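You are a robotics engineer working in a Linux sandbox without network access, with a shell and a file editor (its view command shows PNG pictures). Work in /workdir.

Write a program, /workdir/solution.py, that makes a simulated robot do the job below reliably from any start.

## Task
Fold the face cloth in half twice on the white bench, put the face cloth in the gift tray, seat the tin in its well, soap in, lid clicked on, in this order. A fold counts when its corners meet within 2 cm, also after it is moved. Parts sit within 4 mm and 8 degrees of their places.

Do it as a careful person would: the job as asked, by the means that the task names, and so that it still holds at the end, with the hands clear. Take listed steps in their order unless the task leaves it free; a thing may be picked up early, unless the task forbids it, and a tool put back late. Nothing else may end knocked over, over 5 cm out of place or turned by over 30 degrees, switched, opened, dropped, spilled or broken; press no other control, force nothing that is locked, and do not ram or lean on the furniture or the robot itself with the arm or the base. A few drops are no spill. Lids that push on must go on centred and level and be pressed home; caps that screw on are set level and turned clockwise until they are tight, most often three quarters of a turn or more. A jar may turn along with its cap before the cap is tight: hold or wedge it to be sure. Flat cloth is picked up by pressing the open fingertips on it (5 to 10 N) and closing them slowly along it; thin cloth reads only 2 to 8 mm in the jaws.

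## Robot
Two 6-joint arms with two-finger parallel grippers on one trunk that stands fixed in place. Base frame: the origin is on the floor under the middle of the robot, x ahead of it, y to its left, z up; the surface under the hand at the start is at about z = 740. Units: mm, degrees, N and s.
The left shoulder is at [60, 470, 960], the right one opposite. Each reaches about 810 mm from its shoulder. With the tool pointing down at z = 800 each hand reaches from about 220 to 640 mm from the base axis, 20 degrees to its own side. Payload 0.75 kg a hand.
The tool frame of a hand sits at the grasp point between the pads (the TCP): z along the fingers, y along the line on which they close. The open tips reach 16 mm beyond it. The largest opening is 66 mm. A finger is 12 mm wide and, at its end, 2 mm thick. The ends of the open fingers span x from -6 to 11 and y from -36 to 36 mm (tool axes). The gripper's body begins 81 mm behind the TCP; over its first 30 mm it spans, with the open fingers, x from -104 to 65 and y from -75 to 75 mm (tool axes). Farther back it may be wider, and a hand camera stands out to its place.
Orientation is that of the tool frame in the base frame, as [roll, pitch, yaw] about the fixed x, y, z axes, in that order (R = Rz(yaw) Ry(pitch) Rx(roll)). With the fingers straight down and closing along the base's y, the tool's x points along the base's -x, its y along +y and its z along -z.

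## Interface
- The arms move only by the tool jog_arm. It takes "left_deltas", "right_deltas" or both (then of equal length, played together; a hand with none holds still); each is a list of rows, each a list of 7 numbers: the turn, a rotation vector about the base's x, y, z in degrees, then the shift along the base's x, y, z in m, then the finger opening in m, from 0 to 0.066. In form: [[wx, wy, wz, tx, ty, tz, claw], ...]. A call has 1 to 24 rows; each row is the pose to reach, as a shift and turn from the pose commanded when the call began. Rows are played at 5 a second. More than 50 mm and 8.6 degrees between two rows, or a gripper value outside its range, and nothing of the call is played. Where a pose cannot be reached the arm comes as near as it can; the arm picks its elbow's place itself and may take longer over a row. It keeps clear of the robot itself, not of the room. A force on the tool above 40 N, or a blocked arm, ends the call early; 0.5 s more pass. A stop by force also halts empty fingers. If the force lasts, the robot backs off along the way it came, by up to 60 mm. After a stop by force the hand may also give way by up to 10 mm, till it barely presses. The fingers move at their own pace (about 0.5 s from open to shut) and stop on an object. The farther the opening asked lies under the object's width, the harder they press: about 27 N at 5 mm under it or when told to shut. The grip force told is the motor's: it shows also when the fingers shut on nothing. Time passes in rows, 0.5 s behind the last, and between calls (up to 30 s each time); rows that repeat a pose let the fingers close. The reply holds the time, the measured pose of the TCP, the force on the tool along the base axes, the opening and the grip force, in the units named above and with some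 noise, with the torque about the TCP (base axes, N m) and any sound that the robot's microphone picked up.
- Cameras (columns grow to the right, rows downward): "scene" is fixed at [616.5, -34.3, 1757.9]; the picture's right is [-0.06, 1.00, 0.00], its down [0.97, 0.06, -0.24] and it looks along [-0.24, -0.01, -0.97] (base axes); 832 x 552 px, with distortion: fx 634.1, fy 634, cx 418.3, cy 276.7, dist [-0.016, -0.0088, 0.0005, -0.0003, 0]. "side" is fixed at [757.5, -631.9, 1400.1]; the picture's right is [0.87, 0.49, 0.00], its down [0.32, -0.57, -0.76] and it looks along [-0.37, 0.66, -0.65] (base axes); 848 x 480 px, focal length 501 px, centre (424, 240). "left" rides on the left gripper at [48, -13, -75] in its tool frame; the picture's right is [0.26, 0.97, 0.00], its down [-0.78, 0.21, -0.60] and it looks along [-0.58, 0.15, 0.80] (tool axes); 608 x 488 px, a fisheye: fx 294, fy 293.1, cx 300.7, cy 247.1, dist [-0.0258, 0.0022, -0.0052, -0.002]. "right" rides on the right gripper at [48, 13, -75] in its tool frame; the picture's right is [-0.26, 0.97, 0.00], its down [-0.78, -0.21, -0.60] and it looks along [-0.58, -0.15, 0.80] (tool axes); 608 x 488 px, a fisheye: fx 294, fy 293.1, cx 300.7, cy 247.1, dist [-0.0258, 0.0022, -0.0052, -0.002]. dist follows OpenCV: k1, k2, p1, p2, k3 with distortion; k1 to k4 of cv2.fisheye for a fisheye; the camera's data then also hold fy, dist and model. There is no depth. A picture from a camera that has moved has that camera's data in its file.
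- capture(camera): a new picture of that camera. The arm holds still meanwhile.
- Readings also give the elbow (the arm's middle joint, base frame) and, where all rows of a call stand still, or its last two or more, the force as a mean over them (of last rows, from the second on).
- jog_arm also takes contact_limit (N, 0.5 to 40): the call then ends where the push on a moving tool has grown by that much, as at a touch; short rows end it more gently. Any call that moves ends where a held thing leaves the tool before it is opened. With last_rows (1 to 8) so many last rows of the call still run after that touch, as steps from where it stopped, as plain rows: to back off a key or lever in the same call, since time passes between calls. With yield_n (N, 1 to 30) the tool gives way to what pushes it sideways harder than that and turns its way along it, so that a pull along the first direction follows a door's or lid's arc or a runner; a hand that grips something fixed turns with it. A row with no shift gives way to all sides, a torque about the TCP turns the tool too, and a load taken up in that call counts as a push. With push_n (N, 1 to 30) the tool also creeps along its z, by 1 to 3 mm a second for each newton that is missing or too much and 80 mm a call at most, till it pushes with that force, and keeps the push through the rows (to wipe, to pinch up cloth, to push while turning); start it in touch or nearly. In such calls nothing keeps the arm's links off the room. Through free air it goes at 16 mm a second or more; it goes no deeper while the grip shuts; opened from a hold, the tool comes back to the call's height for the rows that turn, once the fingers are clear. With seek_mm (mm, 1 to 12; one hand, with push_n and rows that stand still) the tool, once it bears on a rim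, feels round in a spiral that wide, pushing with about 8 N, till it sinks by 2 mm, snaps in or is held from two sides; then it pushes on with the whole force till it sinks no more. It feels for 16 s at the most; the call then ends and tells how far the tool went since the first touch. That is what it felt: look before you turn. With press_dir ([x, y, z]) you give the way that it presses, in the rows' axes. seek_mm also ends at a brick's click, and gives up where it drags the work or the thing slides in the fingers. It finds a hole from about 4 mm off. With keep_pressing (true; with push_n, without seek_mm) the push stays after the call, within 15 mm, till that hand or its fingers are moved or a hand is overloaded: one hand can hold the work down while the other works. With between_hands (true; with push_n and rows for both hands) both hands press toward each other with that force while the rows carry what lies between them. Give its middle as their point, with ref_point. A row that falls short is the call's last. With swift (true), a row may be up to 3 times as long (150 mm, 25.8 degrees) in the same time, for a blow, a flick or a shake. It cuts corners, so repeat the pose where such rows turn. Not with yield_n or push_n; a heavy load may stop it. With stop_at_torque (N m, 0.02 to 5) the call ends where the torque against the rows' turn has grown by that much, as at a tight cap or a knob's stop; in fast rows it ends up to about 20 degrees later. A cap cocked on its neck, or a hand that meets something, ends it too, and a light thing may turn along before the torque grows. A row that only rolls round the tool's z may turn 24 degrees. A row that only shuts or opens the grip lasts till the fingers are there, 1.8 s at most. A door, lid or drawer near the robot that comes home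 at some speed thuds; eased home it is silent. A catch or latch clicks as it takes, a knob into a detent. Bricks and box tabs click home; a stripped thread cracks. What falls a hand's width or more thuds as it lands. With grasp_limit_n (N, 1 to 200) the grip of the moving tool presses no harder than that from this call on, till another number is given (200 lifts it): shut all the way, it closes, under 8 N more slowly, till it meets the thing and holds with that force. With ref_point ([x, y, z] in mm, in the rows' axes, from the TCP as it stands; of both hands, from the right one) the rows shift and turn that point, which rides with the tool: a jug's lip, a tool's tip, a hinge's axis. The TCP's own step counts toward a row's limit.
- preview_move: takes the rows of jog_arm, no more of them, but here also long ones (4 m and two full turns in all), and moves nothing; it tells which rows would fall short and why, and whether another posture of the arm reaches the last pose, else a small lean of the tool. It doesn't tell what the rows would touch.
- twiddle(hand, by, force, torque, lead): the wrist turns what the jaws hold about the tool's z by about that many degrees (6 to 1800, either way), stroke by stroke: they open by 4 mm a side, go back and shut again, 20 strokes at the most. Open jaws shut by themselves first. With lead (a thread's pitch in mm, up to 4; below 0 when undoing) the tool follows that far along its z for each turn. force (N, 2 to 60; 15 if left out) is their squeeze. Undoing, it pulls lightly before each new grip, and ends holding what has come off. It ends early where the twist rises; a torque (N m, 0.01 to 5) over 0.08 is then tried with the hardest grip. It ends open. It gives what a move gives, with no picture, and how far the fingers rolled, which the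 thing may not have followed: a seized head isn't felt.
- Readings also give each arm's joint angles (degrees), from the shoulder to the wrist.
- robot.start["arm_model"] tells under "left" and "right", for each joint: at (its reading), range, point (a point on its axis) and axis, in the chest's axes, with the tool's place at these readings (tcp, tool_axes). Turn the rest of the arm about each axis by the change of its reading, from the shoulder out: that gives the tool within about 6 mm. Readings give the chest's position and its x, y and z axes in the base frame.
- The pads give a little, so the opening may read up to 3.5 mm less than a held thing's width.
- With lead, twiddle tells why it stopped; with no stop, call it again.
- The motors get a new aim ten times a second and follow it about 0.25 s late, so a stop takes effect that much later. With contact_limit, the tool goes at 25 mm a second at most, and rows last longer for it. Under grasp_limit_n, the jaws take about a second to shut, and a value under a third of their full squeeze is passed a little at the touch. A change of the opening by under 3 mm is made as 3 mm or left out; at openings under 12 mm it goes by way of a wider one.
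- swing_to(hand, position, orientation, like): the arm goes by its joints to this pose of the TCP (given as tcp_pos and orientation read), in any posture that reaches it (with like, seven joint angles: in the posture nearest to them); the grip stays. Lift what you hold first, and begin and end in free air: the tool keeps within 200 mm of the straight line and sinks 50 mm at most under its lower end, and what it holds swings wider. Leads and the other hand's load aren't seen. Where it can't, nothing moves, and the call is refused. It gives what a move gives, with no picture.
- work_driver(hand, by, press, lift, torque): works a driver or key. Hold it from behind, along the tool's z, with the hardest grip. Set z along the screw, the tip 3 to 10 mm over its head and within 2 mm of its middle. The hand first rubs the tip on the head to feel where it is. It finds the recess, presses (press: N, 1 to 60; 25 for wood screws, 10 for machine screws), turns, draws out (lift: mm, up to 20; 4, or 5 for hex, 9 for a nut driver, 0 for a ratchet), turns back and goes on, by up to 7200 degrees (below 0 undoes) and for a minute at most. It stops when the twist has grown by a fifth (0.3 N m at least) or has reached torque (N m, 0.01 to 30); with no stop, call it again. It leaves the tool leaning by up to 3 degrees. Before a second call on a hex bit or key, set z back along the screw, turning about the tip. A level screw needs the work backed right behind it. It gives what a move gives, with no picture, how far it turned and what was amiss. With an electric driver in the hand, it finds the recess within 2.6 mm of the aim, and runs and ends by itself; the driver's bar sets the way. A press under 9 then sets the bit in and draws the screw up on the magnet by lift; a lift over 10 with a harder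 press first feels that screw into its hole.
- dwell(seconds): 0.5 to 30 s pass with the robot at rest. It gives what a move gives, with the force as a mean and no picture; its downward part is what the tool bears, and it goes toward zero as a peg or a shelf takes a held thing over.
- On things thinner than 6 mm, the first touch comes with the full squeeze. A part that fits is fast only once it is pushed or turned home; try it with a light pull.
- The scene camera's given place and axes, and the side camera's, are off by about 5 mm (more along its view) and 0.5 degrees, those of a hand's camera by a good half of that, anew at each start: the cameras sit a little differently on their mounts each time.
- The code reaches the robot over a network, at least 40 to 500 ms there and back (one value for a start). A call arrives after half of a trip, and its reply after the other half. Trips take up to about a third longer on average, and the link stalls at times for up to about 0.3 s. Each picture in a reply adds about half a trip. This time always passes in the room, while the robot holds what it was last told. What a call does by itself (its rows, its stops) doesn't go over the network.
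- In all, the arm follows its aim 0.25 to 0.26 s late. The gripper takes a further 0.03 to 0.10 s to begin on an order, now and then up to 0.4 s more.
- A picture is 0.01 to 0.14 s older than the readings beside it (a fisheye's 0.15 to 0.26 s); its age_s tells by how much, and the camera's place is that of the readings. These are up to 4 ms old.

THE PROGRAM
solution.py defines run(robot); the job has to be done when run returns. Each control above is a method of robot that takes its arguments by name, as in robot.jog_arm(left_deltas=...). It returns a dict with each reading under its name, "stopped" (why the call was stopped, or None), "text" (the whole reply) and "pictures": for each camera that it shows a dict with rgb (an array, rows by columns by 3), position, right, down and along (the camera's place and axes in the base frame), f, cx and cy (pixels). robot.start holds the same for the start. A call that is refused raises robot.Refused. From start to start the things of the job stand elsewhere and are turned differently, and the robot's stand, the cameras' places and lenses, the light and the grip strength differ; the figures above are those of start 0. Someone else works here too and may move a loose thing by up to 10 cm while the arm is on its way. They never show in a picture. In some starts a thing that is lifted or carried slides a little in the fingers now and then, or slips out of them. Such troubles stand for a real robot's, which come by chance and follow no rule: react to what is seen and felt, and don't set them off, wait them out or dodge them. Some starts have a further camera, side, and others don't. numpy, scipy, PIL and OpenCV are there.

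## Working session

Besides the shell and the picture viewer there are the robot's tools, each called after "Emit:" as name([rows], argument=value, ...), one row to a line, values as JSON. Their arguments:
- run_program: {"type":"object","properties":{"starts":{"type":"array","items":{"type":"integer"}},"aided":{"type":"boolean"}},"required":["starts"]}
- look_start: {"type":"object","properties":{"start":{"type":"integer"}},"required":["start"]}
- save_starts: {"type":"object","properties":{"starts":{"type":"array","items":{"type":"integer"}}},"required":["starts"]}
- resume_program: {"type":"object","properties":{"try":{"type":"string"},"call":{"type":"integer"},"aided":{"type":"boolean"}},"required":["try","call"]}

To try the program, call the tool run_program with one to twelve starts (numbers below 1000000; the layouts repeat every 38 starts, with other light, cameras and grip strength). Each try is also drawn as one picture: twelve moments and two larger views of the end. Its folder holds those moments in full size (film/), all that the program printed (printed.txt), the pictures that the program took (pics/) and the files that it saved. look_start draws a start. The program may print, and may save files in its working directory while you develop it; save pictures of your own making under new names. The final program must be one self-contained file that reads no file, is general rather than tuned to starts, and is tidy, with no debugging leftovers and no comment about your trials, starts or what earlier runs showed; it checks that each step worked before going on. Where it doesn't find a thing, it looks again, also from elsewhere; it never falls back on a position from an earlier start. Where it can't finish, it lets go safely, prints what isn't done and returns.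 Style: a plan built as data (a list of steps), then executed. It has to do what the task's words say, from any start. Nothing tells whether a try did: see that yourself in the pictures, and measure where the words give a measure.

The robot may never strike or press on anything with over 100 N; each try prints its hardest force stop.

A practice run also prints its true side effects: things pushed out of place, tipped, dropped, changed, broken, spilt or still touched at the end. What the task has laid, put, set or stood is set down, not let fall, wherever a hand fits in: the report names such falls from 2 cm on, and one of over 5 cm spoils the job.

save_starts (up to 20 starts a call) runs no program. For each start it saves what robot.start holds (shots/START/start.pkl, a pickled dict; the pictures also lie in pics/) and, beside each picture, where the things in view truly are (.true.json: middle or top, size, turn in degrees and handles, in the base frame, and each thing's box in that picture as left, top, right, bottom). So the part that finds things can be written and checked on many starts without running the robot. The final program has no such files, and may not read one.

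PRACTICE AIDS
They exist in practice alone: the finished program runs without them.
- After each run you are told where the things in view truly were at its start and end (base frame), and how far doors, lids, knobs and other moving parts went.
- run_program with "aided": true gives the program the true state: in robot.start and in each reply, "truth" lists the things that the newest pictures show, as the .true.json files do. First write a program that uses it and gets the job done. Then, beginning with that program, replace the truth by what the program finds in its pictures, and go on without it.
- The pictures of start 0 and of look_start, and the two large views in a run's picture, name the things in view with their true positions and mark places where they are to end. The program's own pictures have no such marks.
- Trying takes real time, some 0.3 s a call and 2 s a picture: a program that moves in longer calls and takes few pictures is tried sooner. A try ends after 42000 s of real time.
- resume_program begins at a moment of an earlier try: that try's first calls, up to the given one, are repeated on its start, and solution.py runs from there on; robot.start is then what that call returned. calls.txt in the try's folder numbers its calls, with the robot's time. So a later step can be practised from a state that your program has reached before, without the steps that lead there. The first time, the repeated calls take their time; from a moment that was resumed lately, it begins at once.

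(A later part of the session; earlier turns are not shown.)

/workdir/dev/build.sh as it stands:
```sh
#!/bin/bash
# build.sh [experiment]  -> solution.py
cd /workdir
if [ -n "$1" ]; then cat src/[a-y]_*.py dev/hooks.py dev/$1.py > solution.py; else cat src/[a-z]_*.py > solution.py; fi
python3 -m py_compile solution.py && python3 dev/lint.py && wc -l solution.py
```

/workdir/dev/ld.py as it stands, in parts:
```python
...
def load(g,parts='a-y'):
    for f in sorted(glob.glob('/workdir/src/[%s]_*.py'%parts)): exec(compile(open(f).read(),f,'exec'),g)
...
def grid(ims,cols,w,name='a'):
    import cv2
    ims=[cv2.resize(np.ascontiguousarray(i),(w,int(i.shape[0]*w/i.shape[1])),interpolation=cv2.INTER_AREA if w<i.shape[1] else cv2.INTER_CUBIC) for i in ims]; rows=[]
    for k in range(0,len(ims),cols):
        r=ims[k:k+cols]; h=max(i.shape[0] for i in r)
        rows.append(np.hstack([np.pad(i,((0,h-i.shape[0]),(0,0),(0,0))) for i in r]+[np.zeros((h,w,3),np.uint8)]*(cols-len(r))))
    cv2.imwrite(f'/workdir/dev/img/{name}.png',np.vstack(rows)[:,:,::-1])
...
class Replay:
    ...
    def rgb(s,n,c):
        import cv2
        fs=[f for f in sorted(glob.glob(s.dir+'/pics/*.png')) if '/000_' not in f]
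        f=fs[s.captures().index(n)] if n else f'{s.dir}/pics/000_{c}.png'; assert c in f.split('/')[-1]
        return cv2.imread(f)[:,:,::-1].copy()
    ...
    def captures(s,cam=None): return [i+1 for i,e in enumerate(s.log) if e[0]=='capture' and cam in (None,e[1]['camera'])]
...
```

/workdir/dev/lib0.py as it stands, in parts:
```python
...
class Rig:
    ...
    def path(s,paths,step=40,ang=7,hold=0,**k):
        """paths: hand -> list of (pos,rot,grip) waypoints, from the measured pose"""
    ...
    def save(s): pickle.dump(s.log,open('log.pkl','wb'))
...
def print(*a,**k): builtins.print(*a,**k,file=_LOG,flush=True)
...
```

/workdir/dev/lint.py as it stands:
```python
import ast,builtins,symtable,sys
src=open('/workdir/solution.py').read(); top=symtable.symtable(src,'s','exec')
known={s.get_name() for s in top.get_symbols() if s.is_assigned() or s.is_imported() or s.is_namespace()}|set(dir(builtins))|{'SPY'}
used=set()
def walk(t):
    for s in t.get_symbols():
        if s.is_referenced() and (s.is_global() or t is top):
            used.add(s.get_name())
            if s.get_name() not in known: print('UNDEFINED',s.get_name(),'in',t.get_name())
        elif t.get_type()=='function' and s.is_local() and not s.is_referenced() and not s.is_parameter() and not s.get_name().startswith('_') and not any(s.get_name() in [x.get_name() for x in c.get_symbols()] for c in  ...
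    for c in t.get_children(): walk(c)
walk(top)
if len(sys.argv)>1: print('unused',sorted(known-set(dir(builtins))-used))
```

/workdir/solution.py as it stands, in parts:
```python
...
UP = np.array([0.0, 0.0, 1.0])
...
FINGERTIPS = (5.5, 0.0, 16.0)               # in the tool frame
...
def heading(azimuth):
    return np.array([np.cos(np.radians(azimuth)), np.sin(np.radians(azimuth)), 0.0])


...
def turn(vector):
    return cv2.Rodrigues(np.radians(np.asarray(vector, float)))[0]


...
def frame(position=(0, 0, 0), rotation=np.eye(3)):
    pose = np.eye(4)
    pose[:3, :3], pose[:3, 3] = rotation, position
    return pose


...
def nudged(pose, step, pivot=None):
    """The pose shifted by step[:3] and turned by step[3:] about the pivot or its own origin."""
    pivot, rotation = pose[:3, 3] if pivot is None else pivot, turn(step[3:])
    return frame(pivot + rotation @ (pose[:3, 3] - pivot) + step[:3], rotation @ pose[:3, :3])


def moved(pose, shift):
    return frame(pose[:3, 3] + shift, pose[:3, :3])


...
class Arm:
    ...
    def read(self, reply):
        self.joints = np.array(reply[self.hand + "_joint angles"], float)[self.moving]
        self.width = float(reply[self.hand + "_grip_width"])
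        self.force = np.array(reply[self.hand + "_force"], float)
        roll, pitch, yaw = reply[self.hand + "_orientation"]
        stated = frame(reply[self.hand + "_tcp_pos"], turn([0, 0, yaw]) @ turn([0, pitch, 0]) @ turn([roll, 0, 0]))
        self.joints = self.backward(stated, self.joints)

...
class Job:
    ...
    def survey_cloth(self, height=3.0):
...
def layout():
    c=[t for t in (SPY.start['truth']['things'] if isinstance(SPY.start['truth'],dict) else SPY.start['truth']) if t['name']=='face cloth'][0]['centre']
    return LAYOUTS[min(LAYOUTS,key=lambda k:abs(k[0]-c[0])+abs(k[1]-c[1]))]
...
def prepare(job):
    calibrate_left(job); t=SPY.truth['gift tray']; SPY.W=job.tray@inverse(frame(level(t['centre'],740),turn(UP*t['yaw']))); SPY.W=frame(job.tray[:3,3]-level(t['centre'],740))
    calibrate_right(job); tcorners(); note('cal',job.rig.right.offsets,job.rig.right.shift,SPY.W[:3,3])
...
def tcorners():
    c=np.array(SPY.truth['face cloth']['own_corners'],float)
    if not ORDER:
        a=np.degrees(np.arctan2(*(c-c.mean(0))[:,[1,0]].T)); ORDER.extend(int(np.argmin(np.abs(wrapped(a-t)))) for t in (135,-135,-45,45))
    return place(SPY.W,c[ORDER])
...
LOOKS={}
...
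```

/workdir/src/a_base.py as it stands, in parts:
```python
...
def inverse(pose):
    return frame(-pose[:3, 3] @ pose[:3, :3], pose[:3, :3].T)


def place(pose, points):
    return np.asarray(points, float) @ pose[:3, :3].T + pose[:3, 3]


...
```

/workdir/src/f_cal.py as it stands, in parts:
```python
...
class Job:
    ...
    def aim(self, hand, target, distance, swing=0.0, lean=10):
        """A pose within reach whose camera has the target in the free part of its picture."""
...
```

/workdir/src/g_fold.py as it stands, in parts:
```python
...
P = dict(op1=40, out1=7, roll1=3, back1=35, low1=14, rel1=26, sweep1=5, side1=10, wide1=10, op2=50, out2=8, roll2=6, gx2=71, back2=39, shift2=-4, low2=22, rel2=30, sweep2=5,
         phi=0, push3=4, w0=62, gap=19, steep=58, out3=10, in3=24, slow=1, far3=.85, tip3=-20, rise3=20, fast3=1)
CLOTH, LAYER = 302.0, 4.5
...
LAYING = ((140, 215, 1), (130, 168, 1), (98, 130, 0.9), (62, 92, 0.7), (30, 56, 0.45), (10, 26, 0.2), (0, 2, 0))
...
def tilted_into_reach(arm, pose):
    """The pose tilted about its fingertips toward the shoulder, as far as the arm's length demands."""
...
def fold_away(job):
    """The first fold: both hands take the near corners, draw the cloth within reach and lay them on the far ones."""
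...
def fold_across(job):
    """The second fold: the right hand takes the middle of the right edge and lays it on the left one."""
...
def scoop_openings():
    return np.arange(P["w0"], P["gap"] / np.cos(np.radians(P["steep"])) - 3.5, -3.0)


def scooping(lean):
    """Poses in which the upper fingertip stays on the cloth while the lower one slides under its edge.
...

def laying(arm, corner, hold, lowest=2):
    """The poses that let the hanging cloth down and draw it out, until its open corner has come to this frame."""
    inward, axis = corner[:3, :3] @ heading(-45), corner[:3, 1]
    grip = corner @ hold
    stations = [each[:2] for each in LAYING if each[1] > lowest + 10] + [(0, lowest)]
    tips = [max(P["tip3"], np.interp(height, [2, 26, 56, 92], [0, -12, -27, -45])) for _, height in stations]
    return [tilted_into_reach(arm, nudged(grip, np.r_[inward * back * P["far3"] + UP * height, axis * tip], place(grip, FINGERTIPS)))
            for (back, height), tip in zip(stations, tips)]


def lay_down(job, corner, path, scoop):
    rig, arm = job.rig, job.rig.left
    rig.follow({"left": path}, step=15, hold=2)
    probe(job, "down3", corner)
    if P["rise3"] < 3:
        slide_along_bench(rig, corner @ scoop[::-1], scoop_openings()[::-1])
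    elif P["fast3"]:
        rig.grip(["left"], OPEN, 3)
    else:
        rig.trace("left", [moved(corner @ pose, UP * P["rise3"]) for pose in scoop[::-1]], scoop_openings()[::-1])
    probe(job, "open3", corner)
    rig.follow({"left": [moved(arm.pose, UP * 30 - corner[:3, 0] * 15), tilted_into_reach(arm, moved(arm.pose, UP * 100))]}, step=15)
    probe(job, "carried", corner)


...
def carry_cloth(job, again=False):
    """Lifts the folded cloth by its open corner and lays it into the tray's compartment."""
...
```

```bash
cd /workdir; cat > dev/t70.py <<'E'
from ld import *
load(globals())
I=lambda a:' '.join('%3d'%round(x) for x in np.ravel(a))
rows=[];X=[]
for rn in sys.argv[1].split(','):
  for run in sorted(glob.glob('runs/%s_*'%rn),key=lambda r:int(r.split('start')[1])):
    d=pickle.load(open(run+'/log.pkl','rb')); pr=d['extra'].get('probe',[]); g={}
    for p in pr: g.setdefault(p[0],p)
    if 'fold2' not in g: continue
    K=g['fold2'][5]; Ki=inverse(K); c=place(Ki,g['fold2'][2]); f1=place(Ki,g['fold1'][2]); l2=g['lift2']; dn=g['down2']; cd=place(Ki,dn[2]); tip=place(Ki,dn[3]['right'])
    l=place(Ki,l2[2]); lt=place(Ki,l2[3]['right'])
    naim=sum(p[0]=='aim2' for p in pr); aim=[p for p in pr if p[0]=='aim2'][-1]
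    r=(c-c[2])[[3,0,1],:2]; X.append(r.ravel())
    rows.append((round(r[0,0]),rn,run.split('start')[1].rjust(3),I(r),'f1 c0-c3',I((f1[0]-f1[3])[:2]),'c1-c2',I((f1[1]-f1[2])[:2]),'w2 %.1f'%dn[4]['right'],'tip-c3',I(tip-cd[3]),'est-c3',I((place(Ki,aim[5][0])-cd[3])[:2]),'c2-tip',I(cd[2]-tip),'c2end-tip',I((c[2]-tip)[:2]),'z',I(c[[1,2],2]),naim))
for r in sorted(rows): print(*r[1:])
X=np.array(X); print(X.mean(0).round(1),X.std(0).round(1)); np.save('/tmp/folds.npy',X)
E
python3 dev/t70.py 029,030,031,032
```

```text
032  85 -18  -7 -16  -4 -15  -3 f1 c0-c3   1   2 c1-c2  -4   0 w2 6.0 tip-c3  47 -70  16 est-c3  13   4 c2-tip  16  66  32 c2end-tip -27  77 z  15  22 3
030  79 -13  -6 -13   0 -15  -2 f1 c0-c3   0   6 c1-c2  -2   0 w2 6.6 tip-c3  42 -70  15 est-c3  -1   7 c2-tip  22  61  35 c2end-tip -29  76 z  14  22 2
030  97 -13  -9 -13  -2  -3  -1 f1 c0-c3   2   7 c1-c2 -13   0 w2 6.4 tip-c3  43 -66  15 est-c3   2   8 c2-tip   7  62  38 c2end-tip -30  76 z  15  22 2
031  85  -6  -1  -9  -5 -12  -4 f1 c0-c3  -5  -5 c1-c2  -7  -2 w2 6.0 tip-c3  40 -74  17 est-c3   1  -2 c2-tip  11  67  32 c2end-tip -34  75 z  14  22 2
029  88  -5   5 -10   3 -10  -1 f1 c0-c3  -7  -3 c1-c2 -11   1 w2 6.2 tip-c3  39 -73  15 est-c3   0   0 c2-tip  10  53  39 c2end-tip -34  68 z  15  23 2
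032  76  -5   5 -10   7 -10  -1 f1 c0-c3  -6   0 c1-c2  -7  -1 w2 6.2 tip-c3  41 -74  17 est-c3   2   3 c2-tip  16  59  32 c2end-tip -36  68 z  15  22 2
032  79  -5   4 -11   2 -10  -1 f1 c0-c3  -6  -3 c1-c2  -7   1 w2 6.5 tip-c3  39 -77  17 est-c3  -1  -1 c2-tip  20  60  33 c2end-tip -34  73 z  15  22 2
032  92  -5   2 -12  -1 -11   0 f1 c0-c3  -8  -4 c1-c2 -11   2 w2 6.3 tip-c3  44 -71  15 est-c3   3   1 c2-tip  24  62   9 c2end-tip -39  69 z  15  24 2
030  89  -4   0 -10  -4 -11  -4 f1 c0-c3  -9  -5 c1-c2  -9  -1 w2 6.6 tip-c3  39 -73  16 est-c3  -2  -2 c2-tip   8  64  32 c2end-tip -35  73 z  14  22 2
030 102  -4   2  -8   0 -10  -3 f1 c0-c3  -6  -2 c1-c2  -8   0 w2 6.6 tip-c3  36 -75  17 est-c3  -3  -3 c2-tip  14  63  35 c2end-tip -32  73 z  15  22 2
031  92  -3  -9  -8  -2 -11  -3 f1 c0-c3  -7   7 c1-c2  -9  -2 w2 6.2 tip-c3  48 -62  17 est-c3   7  11 c2-tip   1  70  29 c2end-tip -45  70 z  15  22 2
029  85  -1   0  -4  -1 -12  -4 f1 c0-c3  -5  -2 c1-c2  -7  -3 w2 6.4 tip-c3  40 -72  17 est-c3   2  -2 c2-tip   0  73  26 c2end-tip -38  71 z  14  22 2
029  89  -1   1  -8  -1  -8  -1 f1 c0-c3 -10  -3 c1-c2 -10   1 w2 6.2 tip-c3  40 -74  16 est-c3  -3  -2 c2-tip  11  57  40 c2end-tip -39  73 z  14  22 2
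030  78  -1   1  -9   1  -9  -2 f1 c0-c3  -9  -1 c1-c2 -10   1 w2 6.3 tip-c3  34 -69  19 est-c3  -3   1 c2-tip  14  57  36 c2end-tip -33  68 z  14  22 2
030  88  -1   6  -7   2 -11  -6 f1 c0-c3  -8  -5 c1-c2  -9  -1 w2 6.2 tip-c3  39 -73  15 est-c3  -1  -1 c2-tip  11  52  39 c2end-tip -37  67 z  14  22 2
032  78  -1   1  -9   0 -12  -4 f1 c0-c3  -9  -3 c1-c2 -10   0 w2 6.5 tip-c3  36 -68  17 est-c3  -3  -1 c2-tip  15  57  32 c2end-tip -34  68 z  14  22 2
029  76   0   8  -8   5  -6   1 f1 c0-c3  -9  -5 c1-c2 -11   1 w2 7.0 tip-c3  37 -75  16 est-c3  -2   1 c2-tip  17  54  35 c2end-tip -37  67 z  15  24 2
030  76   0   9  -7  12 -13   2 f1 c0-c3  -8   2 c1-c2  -8   4 w2 6.2 tip-c3  38 -72  17 est-c3   1   5 c2-tip  25  58   6 c2end-tip -37  63 z  14  25 2
031  79   0   5  -5   3  -7  -2 f1 c0-c3  -6  -1 c1-c2 -12   0 w2 6.4 tip-c3  38 -72  14 est-c3  -3   0 c2-tip  23  58  28 c2end-tip -36  68 z  15  23 2
031  88   0   8  -1   9 -15   0 f1 c0-c3  -4   0 c1-c2  -6  -4 w2 5.6 tip-c3  39 -76  17 est-c3   3   1 c2-tip  -5  67  28 c2end-tip -40  68 z  14  22 2
032  89   0   3  -7  -2  -9  -2 f1 c0-c3  -9  -6 c1-c2  -8   0 w2 6.2 tip-c3  40 -75  16 est-c3  -2  -2 c2-tip   7  62  37 c2end-tip -40  72 z  14  22 2
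032 102   0   1  -5   4 -11  -1 f1 c0-c3  -5   2 c1-c2  -5   2 w2 6.4 tip-c3  38 -76  18 est-c3  -3   1 c2-tip  11  52  43 c2end-tip -38  74 z  13  22 2
030  85   1   4  -7   1  -7  -1 f1 c0-c3 -11  -5 c1-c2 -13   2 w2 6.4 tip-c3  38 -75  17 est-c3  -2  -1 c2-tip  22  55  35 c2end-tip -39  71 z  15  21 2
031  89   1  -3  -7  -8  -7   0 f1 c0-c3 -10  -9 c1-c2 -11   0 w2 6.2 tip-c3  41 -75  16 est-c3  -2  -2 c2-tip  19  67  32 c2end-tip -42  77 z  14  22 2
032  81   1   5  -8   5  -8  -2 f1 c0-c3 -10  -1 c1-c2 -11   1 w2 6.6 tip-c3  36 -71  17 est-c3  -4   1 c2-tip  23  53  33 c2end-tip -36  67 z  14  22 2
032  97   1   2  -7   2  -9   1 f1 c0-c3  -9  -1 c1-c2  -8   3 w2 6.3 tip-c3  38 -71  16 est-c3  -3   1 c2-tip  15  61  30 c2end-tip -37  70 z  14  23 2
030  81   2   4  -6   1  -8   0 f1 c0-c3 -10  -6 c1-c2 -10   2 w2 6.6 tip-c3  34 -75  16 est-c3  -2  -2 c2-tip  36  55  10 c2end-tip -35  71 z  15  23 2
031  80   2  -1  -5   1 -11  -2 f1 c0-c3  -8   2 c1-c2  -6   2 w2 6.1 tip-c3  43 -65  16 est-c3   0   5 c2-tip  16  61  23 c2end-tip -45  66 z  14  22 2
032 107   2  11  -7   8  -7   1 f1 c0-c3 -10  -4 c1-c2  -9   1 w2 6.8 tip-c3  38 -76  15 est-c3  -4   0 c2-tip  17  55  35 c2end-tip -39  66 z  15  23 2
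029  79   3  10  -5   8  -7   3 f1 c0-c3  -8  -3 c1-c2 -13   4 w2 6.2 tip-c3  34 -78  16 est-c3  -5   0 c2-tip  31  58  10 c2end-tip -37  68 z  14  26 2
031  76   3   6  -5   7  -9   0 f1 c0-c3 -10  -1 c1-c2 -10   3 w2 6.8 tip-c3  39 -67  17 est-c3   0   4 c2-tip  19  59   6 c2end-tip -42  62 z  14  24 2
031  81   3  10  -6   8  -9   2 f1 c0-c3 -11  -4 c1-c2 -11   6 w2 6.6 tip-c3  33 -77  18 est-c3  -5  -1 c2-tip  31  54  13 c2end-tip -36  67 z  14  25 2
029 107   4   9  -8   6  -3   2 f1 c0-c3 -13  -3 c1-c2 -14   2 w2 6.8 tip-c3  34 -77  13 est-c3  -7   0 c2-tip  24  53  36 c2end-tip -36  68 z  15  22 2
032  88   4   6  -4   4  -7  -3 f1 c0-c3  -9  -3 c1-c2 -13   1 w2 6.4 tip-c3  38 -75  17 est-c3  -2   0 c2-tip  26  53  33 c2end-tip -42  68 z  14  22 2
029  80   5   3  -2   1 -11   0 f1 c0-c3  -9  -3 c1-c2  -8   5 w2 5.8 tip-c3  40 -70  17 est-c3   1   1 c2-tip  21  62   6 c2end-tip -45  67 z  13  23 2
031  78   5   7  -4   5  -7   0 f1 c0-c3 -10  -1 c1-c2 -10   3 w2 6.1 tip-c3  32 -73  17 est-c3  -2   0 c2-tip  23  50  38 c2end-tip -37  66 z  14  23 3
031 107   5   4  -3   5  -9   0 f1 c0-c3  -8   0 c1-c2  -9   4 w2 6.1 tip-c3  39 -72  17 est-c3  -1   2 c2-tip  28  59   9 c2end-tip -44  68 z  13  23 2
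032  80   5   5  -3   3 -10   0 f1 c0-c3  -9  -4 c1-c2  -8   6 w2 5.8 tip-c3  41 -68  15 est-c3  -1   1 c2-tip  14  63   7 c2end-tip -46  63 z  14  23 2
029  81   6   7  -6   4  -1   0 f1 c0-c3 -12  -4 c1-c2 -14   2 w2 5.9 tip-c3  31 -81  18 est-c3  -8  -3 c2-tip  36  62  11 c2end-tip -37  74 z  14  23 2
030  92   6   5  -1   7  -8   7 f1 c0-c3  -9   0 c1-c2 -14   4 w2 6.1 tip-c3  48 -67  16 est-c3   4   6 c2-tip  24  57  22 c2end-tip -52  62 z  15  25 2
030 107   6   3  -2   2  -5  -1 f1 c0-c3  -8  -1 c1-c2 -10   0 w2 6.5 tip-c3  36 -72  17 est-c3  -3   0 c2-tip  28  55  31 c2end-tip -42  69 z  14  22 2
031  97   6  10  -7   8  -4   7 f1 c0-c3 -15  -2 c1-c2 -14   6 w2 6.4 tip-c3  32 -76  15 est-c3  -9  -1 c2-tip  20  66   8 c2end-tip -37  66 z  14  25 2
029  78   7   3  -2   2  -7  -2 f1 c0-c3 -10  -1 c1-c2 -11   2 w2 6.3 tip-c3  38 -67  15 est-c3  -4   1 c2-tip  22  59  20 c2end-tip -41  63 z  14  23 2
029  97   7   3  -7  -1   0   5 f1 c0-c3 -14  -6 c1-c2 -20   5 w2 5.6 tip-c3  31 -78  16 est-c3  -8  -2 c2-tip  25  55  29 c2end-tip -37  75 z  14  24 2
030  80   7   6  -3   5  -9   1 f1 c0-c3 -11  -1 c1-c2 -10   6 w2 5.8 tip-c3  38 -68  15 est-c3  -2   1 c2-tip  13  63   8 c2end-tip -45  62 z  13  25 2
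029  92   8   5   1   2  -8  -2 f1 c0-c3  -9  -5 c1-c2 -11   0 w2 6.1 tip-c3  48 -71  18 est-c3   4   1 c2-tip  13  67  17 c2end-tip -56  66 z  13  23 2
029 102   8   4   2   3 -11  -1 f1 c0-c3  -8  -2 c1-c2  -7   3 w2 6.4 tip-c3  32 -74  18 est-c3  -5  -3 c2-tip  31  56   6 c2end-tip -40  69 z  12  24 2
031 102  10   7   2   7  -9   0 f1 c0-c3  -9   0 c1-c2  -8   3 w2 5.9 tip-c3  33 -74  18 est-c3  -6  -1 c2-tip  23  64   5 c2end-tip -43  67 z  12  23 2
[ 0.7  3.4 -6.2  2.6 -8.8 -0.5] [5.7 4.6 3.8 4.  3.2 2.5]
```

```bash
cd /workdir; cat > dev/t71.py <<'E'
import numpy as np
from scipy.optimize import minimize
X=np.load('/tmp/folds.npy').reshape(-1,3,2)
D=np.array([[-5,-4,-1,-14,-7,-9],[-3,-6,-2,-14,-4,-7],[-5,-7,-1,-9,-5,-3],[-6,-2,0,-7,1,-2],[-8,-2,1,-16,-1,-2],[3,-3,4,-8,-3,-3],[2,-3,2,-14,-6,-3],[-8,-13,-2,-10,-10,-4],[-5,-4,-1,-11,-8,-6],[-4,-5,2,-13,-7,-5],[-13,-14,-4,-18,-9,-5],[-7,-12,-1,-13,-7,-7]],float).reshape(-1,2,3).transpose(0,2,1)
rng=np.random.default_rng(0); N=rng.normal(0,1.5,(len(X),len(D),3,2))
def sp(c):
    c=np.concatenate([c,np.zeros_like(c[...,:1,:])],-2); return np.linalg.norm(c[...,:,None,:]-c[...,None,:,:],axis=-1).max((-1,-2))
def ev(p):
    a=X+p[0]*np.array([[1,0],[1,0],[0,0]])+p[1]*np.array([[.47,1],[.47,1],[0,0]])+p[2]*np.array([[0,0],[0,1],[0,1]])+p[3]*np.array([[0,0],[1,0],[-1,0]])
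    b=a[:,None]+D+N+p[4]*np.array([[1,0],[.7,0],[.3,0]])+p[5]*np.array([[0,1],[0,.6],[0,.35]])
    return sp(a)[:,None],sp(b)
def cost(p,m):
    a,b=ev(p*m); s=lambda x:1/(1+np.exp((x-20)/1.2)); return 1-(s(a)*s(b)).mean()
for m in ([0]*6,[1,1,1,1,0,0],[1,1,1,1,1,0],[1]*6,[0,0,0,0,1,1],[0,0,0,0,1,0]):
    m=np.array(m); r=minimize(cost,np.zeros(6),args=(m,),method='Powell'); a,b=ev(r.x*m); print((r.x*m).round(1),'ok %.2f pre %.2f post %.2f mean %.1f %.1f'%(((a<20)&(b<20)).mean(),(a<20).mean(),(b<20).mean(),a.mean(),b.mean()))
E
python3 dev/t71.py; grep -n "aim2\|down2\|lift2\|fold1" -A0 runs/032_start85/out.txt | head; python3 - <<'E'
import sys; sys.path.insert(0,'/workdir/dev')
from ld import *
load(globals())
R=Replay('032_start85'); pr=R.d['extra']['probe']; ims=[]
for p in pr:
    if p[0]=='fold1': print(p[5].round())
    if p[0]=='aim2':
        print(p[1],p[5][0].round(1),p[5][1].round(1),p[2][[3,0]].round(1))
        n=[m for m in R.captures('left') if m<=p[1]][-1]; ims.append(R.rgb(n,'left'))
grid(ims,3,500)
E
```

```text
[0. 0. 0. 0. 0. 0.] ok 0.76 pre 0.98 post 0.78 mean 13.2 17.1
[0.3 1.8 1.7 0.2 0.  0. ] ok 0.78 pre 0.96 post 0.82 mean 13.9 16.5
[-6.4  2.7  0.3  2.4  9.4  0. ] ok 0.86 pre 0.98 post 0.86 mean 14.1 16.1
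[-1.3 -1.9  1.7  1.5  6.7 11.5] ok 0.90 pre 0.98 post 0.91 mean 12.8 15.2
[0.  0.  0.  0.  5.5 9.1] ok 0.89 pre 0.98 post 0.90 mean 13.2 15.4
[0.  0.  0.  0.  5.3 0. ] ok 0.81 pre 0.98 post 0.83 mean 13.2 16.5
59:## fold1 [[432.0, 45.0, 754.0], [435.0, -250.0, 754.0], [435.0, -254.0, 743.0], [430.0, 46.0, 743.0]]
--
68:## lift2 [[434.0, 30.0, 754.0], [429.0, -225.0, 798.0], [421.0, -248.0, 790.0], [432.0, 32.0, 743.0]]
--
71:## aim2 [[434.0, 30.0, 754.0], [428.0, 1.0, 820.0], [430.0, -35.0, 819.0], [432.0, 32.0, 743.0]]
--
74:## aim2 [[435.0, 34.0, 753.0], [432.0, 21.0, 782.0], [429.0, -25.0, 792.0], [432.0, 36.0, 743.0]]
--
77:## aim2 [[435.0, 42.0, 753.0], [432.0, 29.0, 783.0], [430.0, -18.0, 792.0], [432.0, 44.0, 743.0]]
--
[[ 280.   41.  746.]
 [ 280. -260.  746.]
 [ 428. -254.  746.]
 [ 429.   45.  746.]]
59 [434.5  28.4 740. ] [  4.8  17.5 -35.6] [[431.6  32.5 743. ]
 [433.6  30.5 754. ]]
61 [435.7  33.9 740. ] [0.  6.7 3.1] [[431.6  36.5 743. ]
 [434.6  34.5 753. ]]
63 [436.5  40.9 740. ] [-0.5  7.   3.1] [[431.6  44.5 743. ]
 [434.6  42.5 753. ]]
```

```bash
cd /workdir; python3 - <<'E'
s=open('src/g_fold.py').read()
old=s[s.index("def laying("):s.index("def lay_down(")]
new='''def laying(arm, corner, hold, lowest=2):
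    """The poses that let the hanging cloth down and draw it out, until its open corner has come to this frame."""
    inward, poses = corner[:3, :3] @ heading(-45), []
    for back, height in [each[:2] for each in LAYING if each[1] > lowest + 10] + [(0, lowest)]:
        tip = max(P["tip3"], np.interp(height, [2, 26, 56, 92], [0, -12, -27, -45]))
        twist = P["twist3"] * np.interp(height, [26, 56, 92], [0, 0.6, 1])
        grip = corner @ hold @ frame(rotation=turn(UP * twist))
        grip = moved(grip, place(corner @ hold, FINGERTIPS) - place(grip, FINGERTIPS))
        poses.append(tilted_into_reach(arm, nudged(grip, np.r_[inward * back * P["far3"] + UP * height, corner[:3, 1] * tip], place(grip, FINGERTIPS))))
    return poses


'''
s=s.replace(old,new)
s=s.replace("w0=62, gap=19,","w0=63, gap=14.5,").replace("tip3=-20, rise3=20, fast3=1","tip3=-22, rise3=24, fast3=1, twist3=30")
open('src/g_fold.py','w').write(s)
E
cat > dev/x18.py <<'E'
LOOKS.update(pinch3=['left'],hang3=['left'],down3=['left'],open3=['left'],carried=['left'])
STARTS=[1,6,7,14,17,18,20,29,33,35,36,37]
VARIANTS=[dict(tip3=-32,twist3=20),dict(tip3=-32,twist3=40),dict(tip3=-22,twist3=30)]
def experiment(job):
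    i=STARTS.index(layout())
    prepare(job); fold_away(job); fold_across(job)
    for cycle in range(2):
        P.update(VARIANTS[i%3])
        carry_cloth(job,cycle>0)
        c=tcorners()
        if np.linalg.norm(c[:,None,:2]-c[:,:2],axis=2).max()>40: break
    job.survey_cloth()
E
dev/build.sh x18;  PP="tip3=-32,twist3=40" python3 dev/m11.py; echo
python3 - <<'E'
import sys; sys.path.insert(0,'/workdir/dev')
G={}; import os; os.chdir('/tmp'); exec(open('/workdir/solution.py').read(),G); globals().update(G)
h=scooping(0)[-1]; print('x',h[:3,0], (h@frame(rotation=turn(UP*30)))[:3,0], scoop_openings())
E
```

```text
1675 solution.py
0:425,22   1:425,-42  [(49, 'left', 0, 1, -18, 13, [406.0, -91.0, 785.0])] 2:425,50   3:425,22 [12]  4:426,50   5:474,50 [10]  6:430,6 [5]  7:436,-18 [7]  8:436,14   9:425,50   10:432,6 [3]  11:426,10   12:425,50 [1]  13:425,50   14:474,86 [5]  15:425,50   16:426,22 [9]  17:425,-38  [(50, 'left', 0, 1, -29, 14, [337.0, -155.0, 919.0])] 18:488,50 [13]  19:426,-2   20:425,34   21:425,50 [7] [(53, 'left', 0, 1, -2, 92, [614.0, 383.0, 813.0])] 22:434,50   23:430,14   24:428,30   25:425,6   26:425,50   27:425,10   28:436,50 [3]  29:428,-6 [4]  30:425,50   31:425,50   32:436,50 [4]  33:425,50   34:425,10   35:478,34 [8]  36:434,14   37:440,-58 [14] [(49, 'left', 0, 1, -14, 12, [423.0, -106.0, 782.0])] 
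x [-0. -1.  0.] [-0.4 -0.9 -0.3] [63. 60. 57. 54. 51. 48. 45. 42. 39. 36. 33. 30. 27. 24.]
```

```bash
cd /workdir; cat dev/mock.py
```

```text
"""Kinematic stand-in: follows commands exactly; pictures are those of the start."""
import pickle, numpy as np, copy
class Refused(Exception): pass
class Mock:
    Refused=Refused
    def __init__(s,G,n):
        s.G=G; s.start=pickle.load(open('/workdir/shots/%d/start.pkl'%n,'rb')); s.arms={h:G['Arm'](h,s.start) for h in G['HANDS']}
        s.state=dict(s.start); s.time=0; s.worst=[]; s.calls=0
    def jog_arm(s,**k):
        G=s.G; s.calls+=1
        for h,a in s.arms.items():
            rows=k.get(h+'_deltas')
            if rows is None: continue
            assert 1<=len(rows)<=24
            p0=a.forward(a.joints)[0]; last=p0
            for r in rows:
                p=G['nudged'](p0,np.r_[np.array(r[3:6])*1000,r[:3]]); g=G['step_between'](last,p); last=p
                if np.linalg.norm(g[:3])>50 or np.linalg.norm(g[3:])>8.6 or not 0<=r[6]<=0.066: raise Refused('row too long')
                a.joints=a.backward(p,a.joints); e=np.linalg.norm(G['step_between'](a.forward(a.joints)[0],p))
                out=np.maximum(a.limits[:,0]-a.joints,a.joints-a.limits[:,1])
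                if e>1 or out.max()>-2 or abs(a.joints[4])<14: s.worst.append((s.calls,h,round(e),int(out.argmax()),round(out.max()),round(a.joints[4]),p[:3,3].round().tolist()))
            p=a.forward(a.joints)[0]; R=p[:3,:3]; q=np.zeros(7); q[a.moving]=a.joints
            s.state.update({h+'_joint angles':q,h+'_tcp_pos':p[:3,3],h+'_grip_width':max(rows[-1][6]*1000,5),h+'_force':[0,0,10.],
              h+'_orientation':np.degrees([np.arctan2(R[2,1],R[2,2]),-np.arcsin(R[2,0]),np.arctan2(R[1,0],R[0,0])])})
            n=len(rows)
        s.time+=n/5+.5; return {**s.state,'time':s.time,'stopped':None,'pictures':{},'text':''}
    def capture(s,camera):
        G=s.G; pic=dict(s.start['pictures'][camera])
        if camera in s.arms:
            a=s.arms[camera]; p=a.forward(a.joints)[0]@a.stated_mount; pic.update(position=p[:3,3],right=p[:3,0],down=p[:3,1],along=p[:3,2])
        return {'pictures':{camera:pic},'stopped':None}
```

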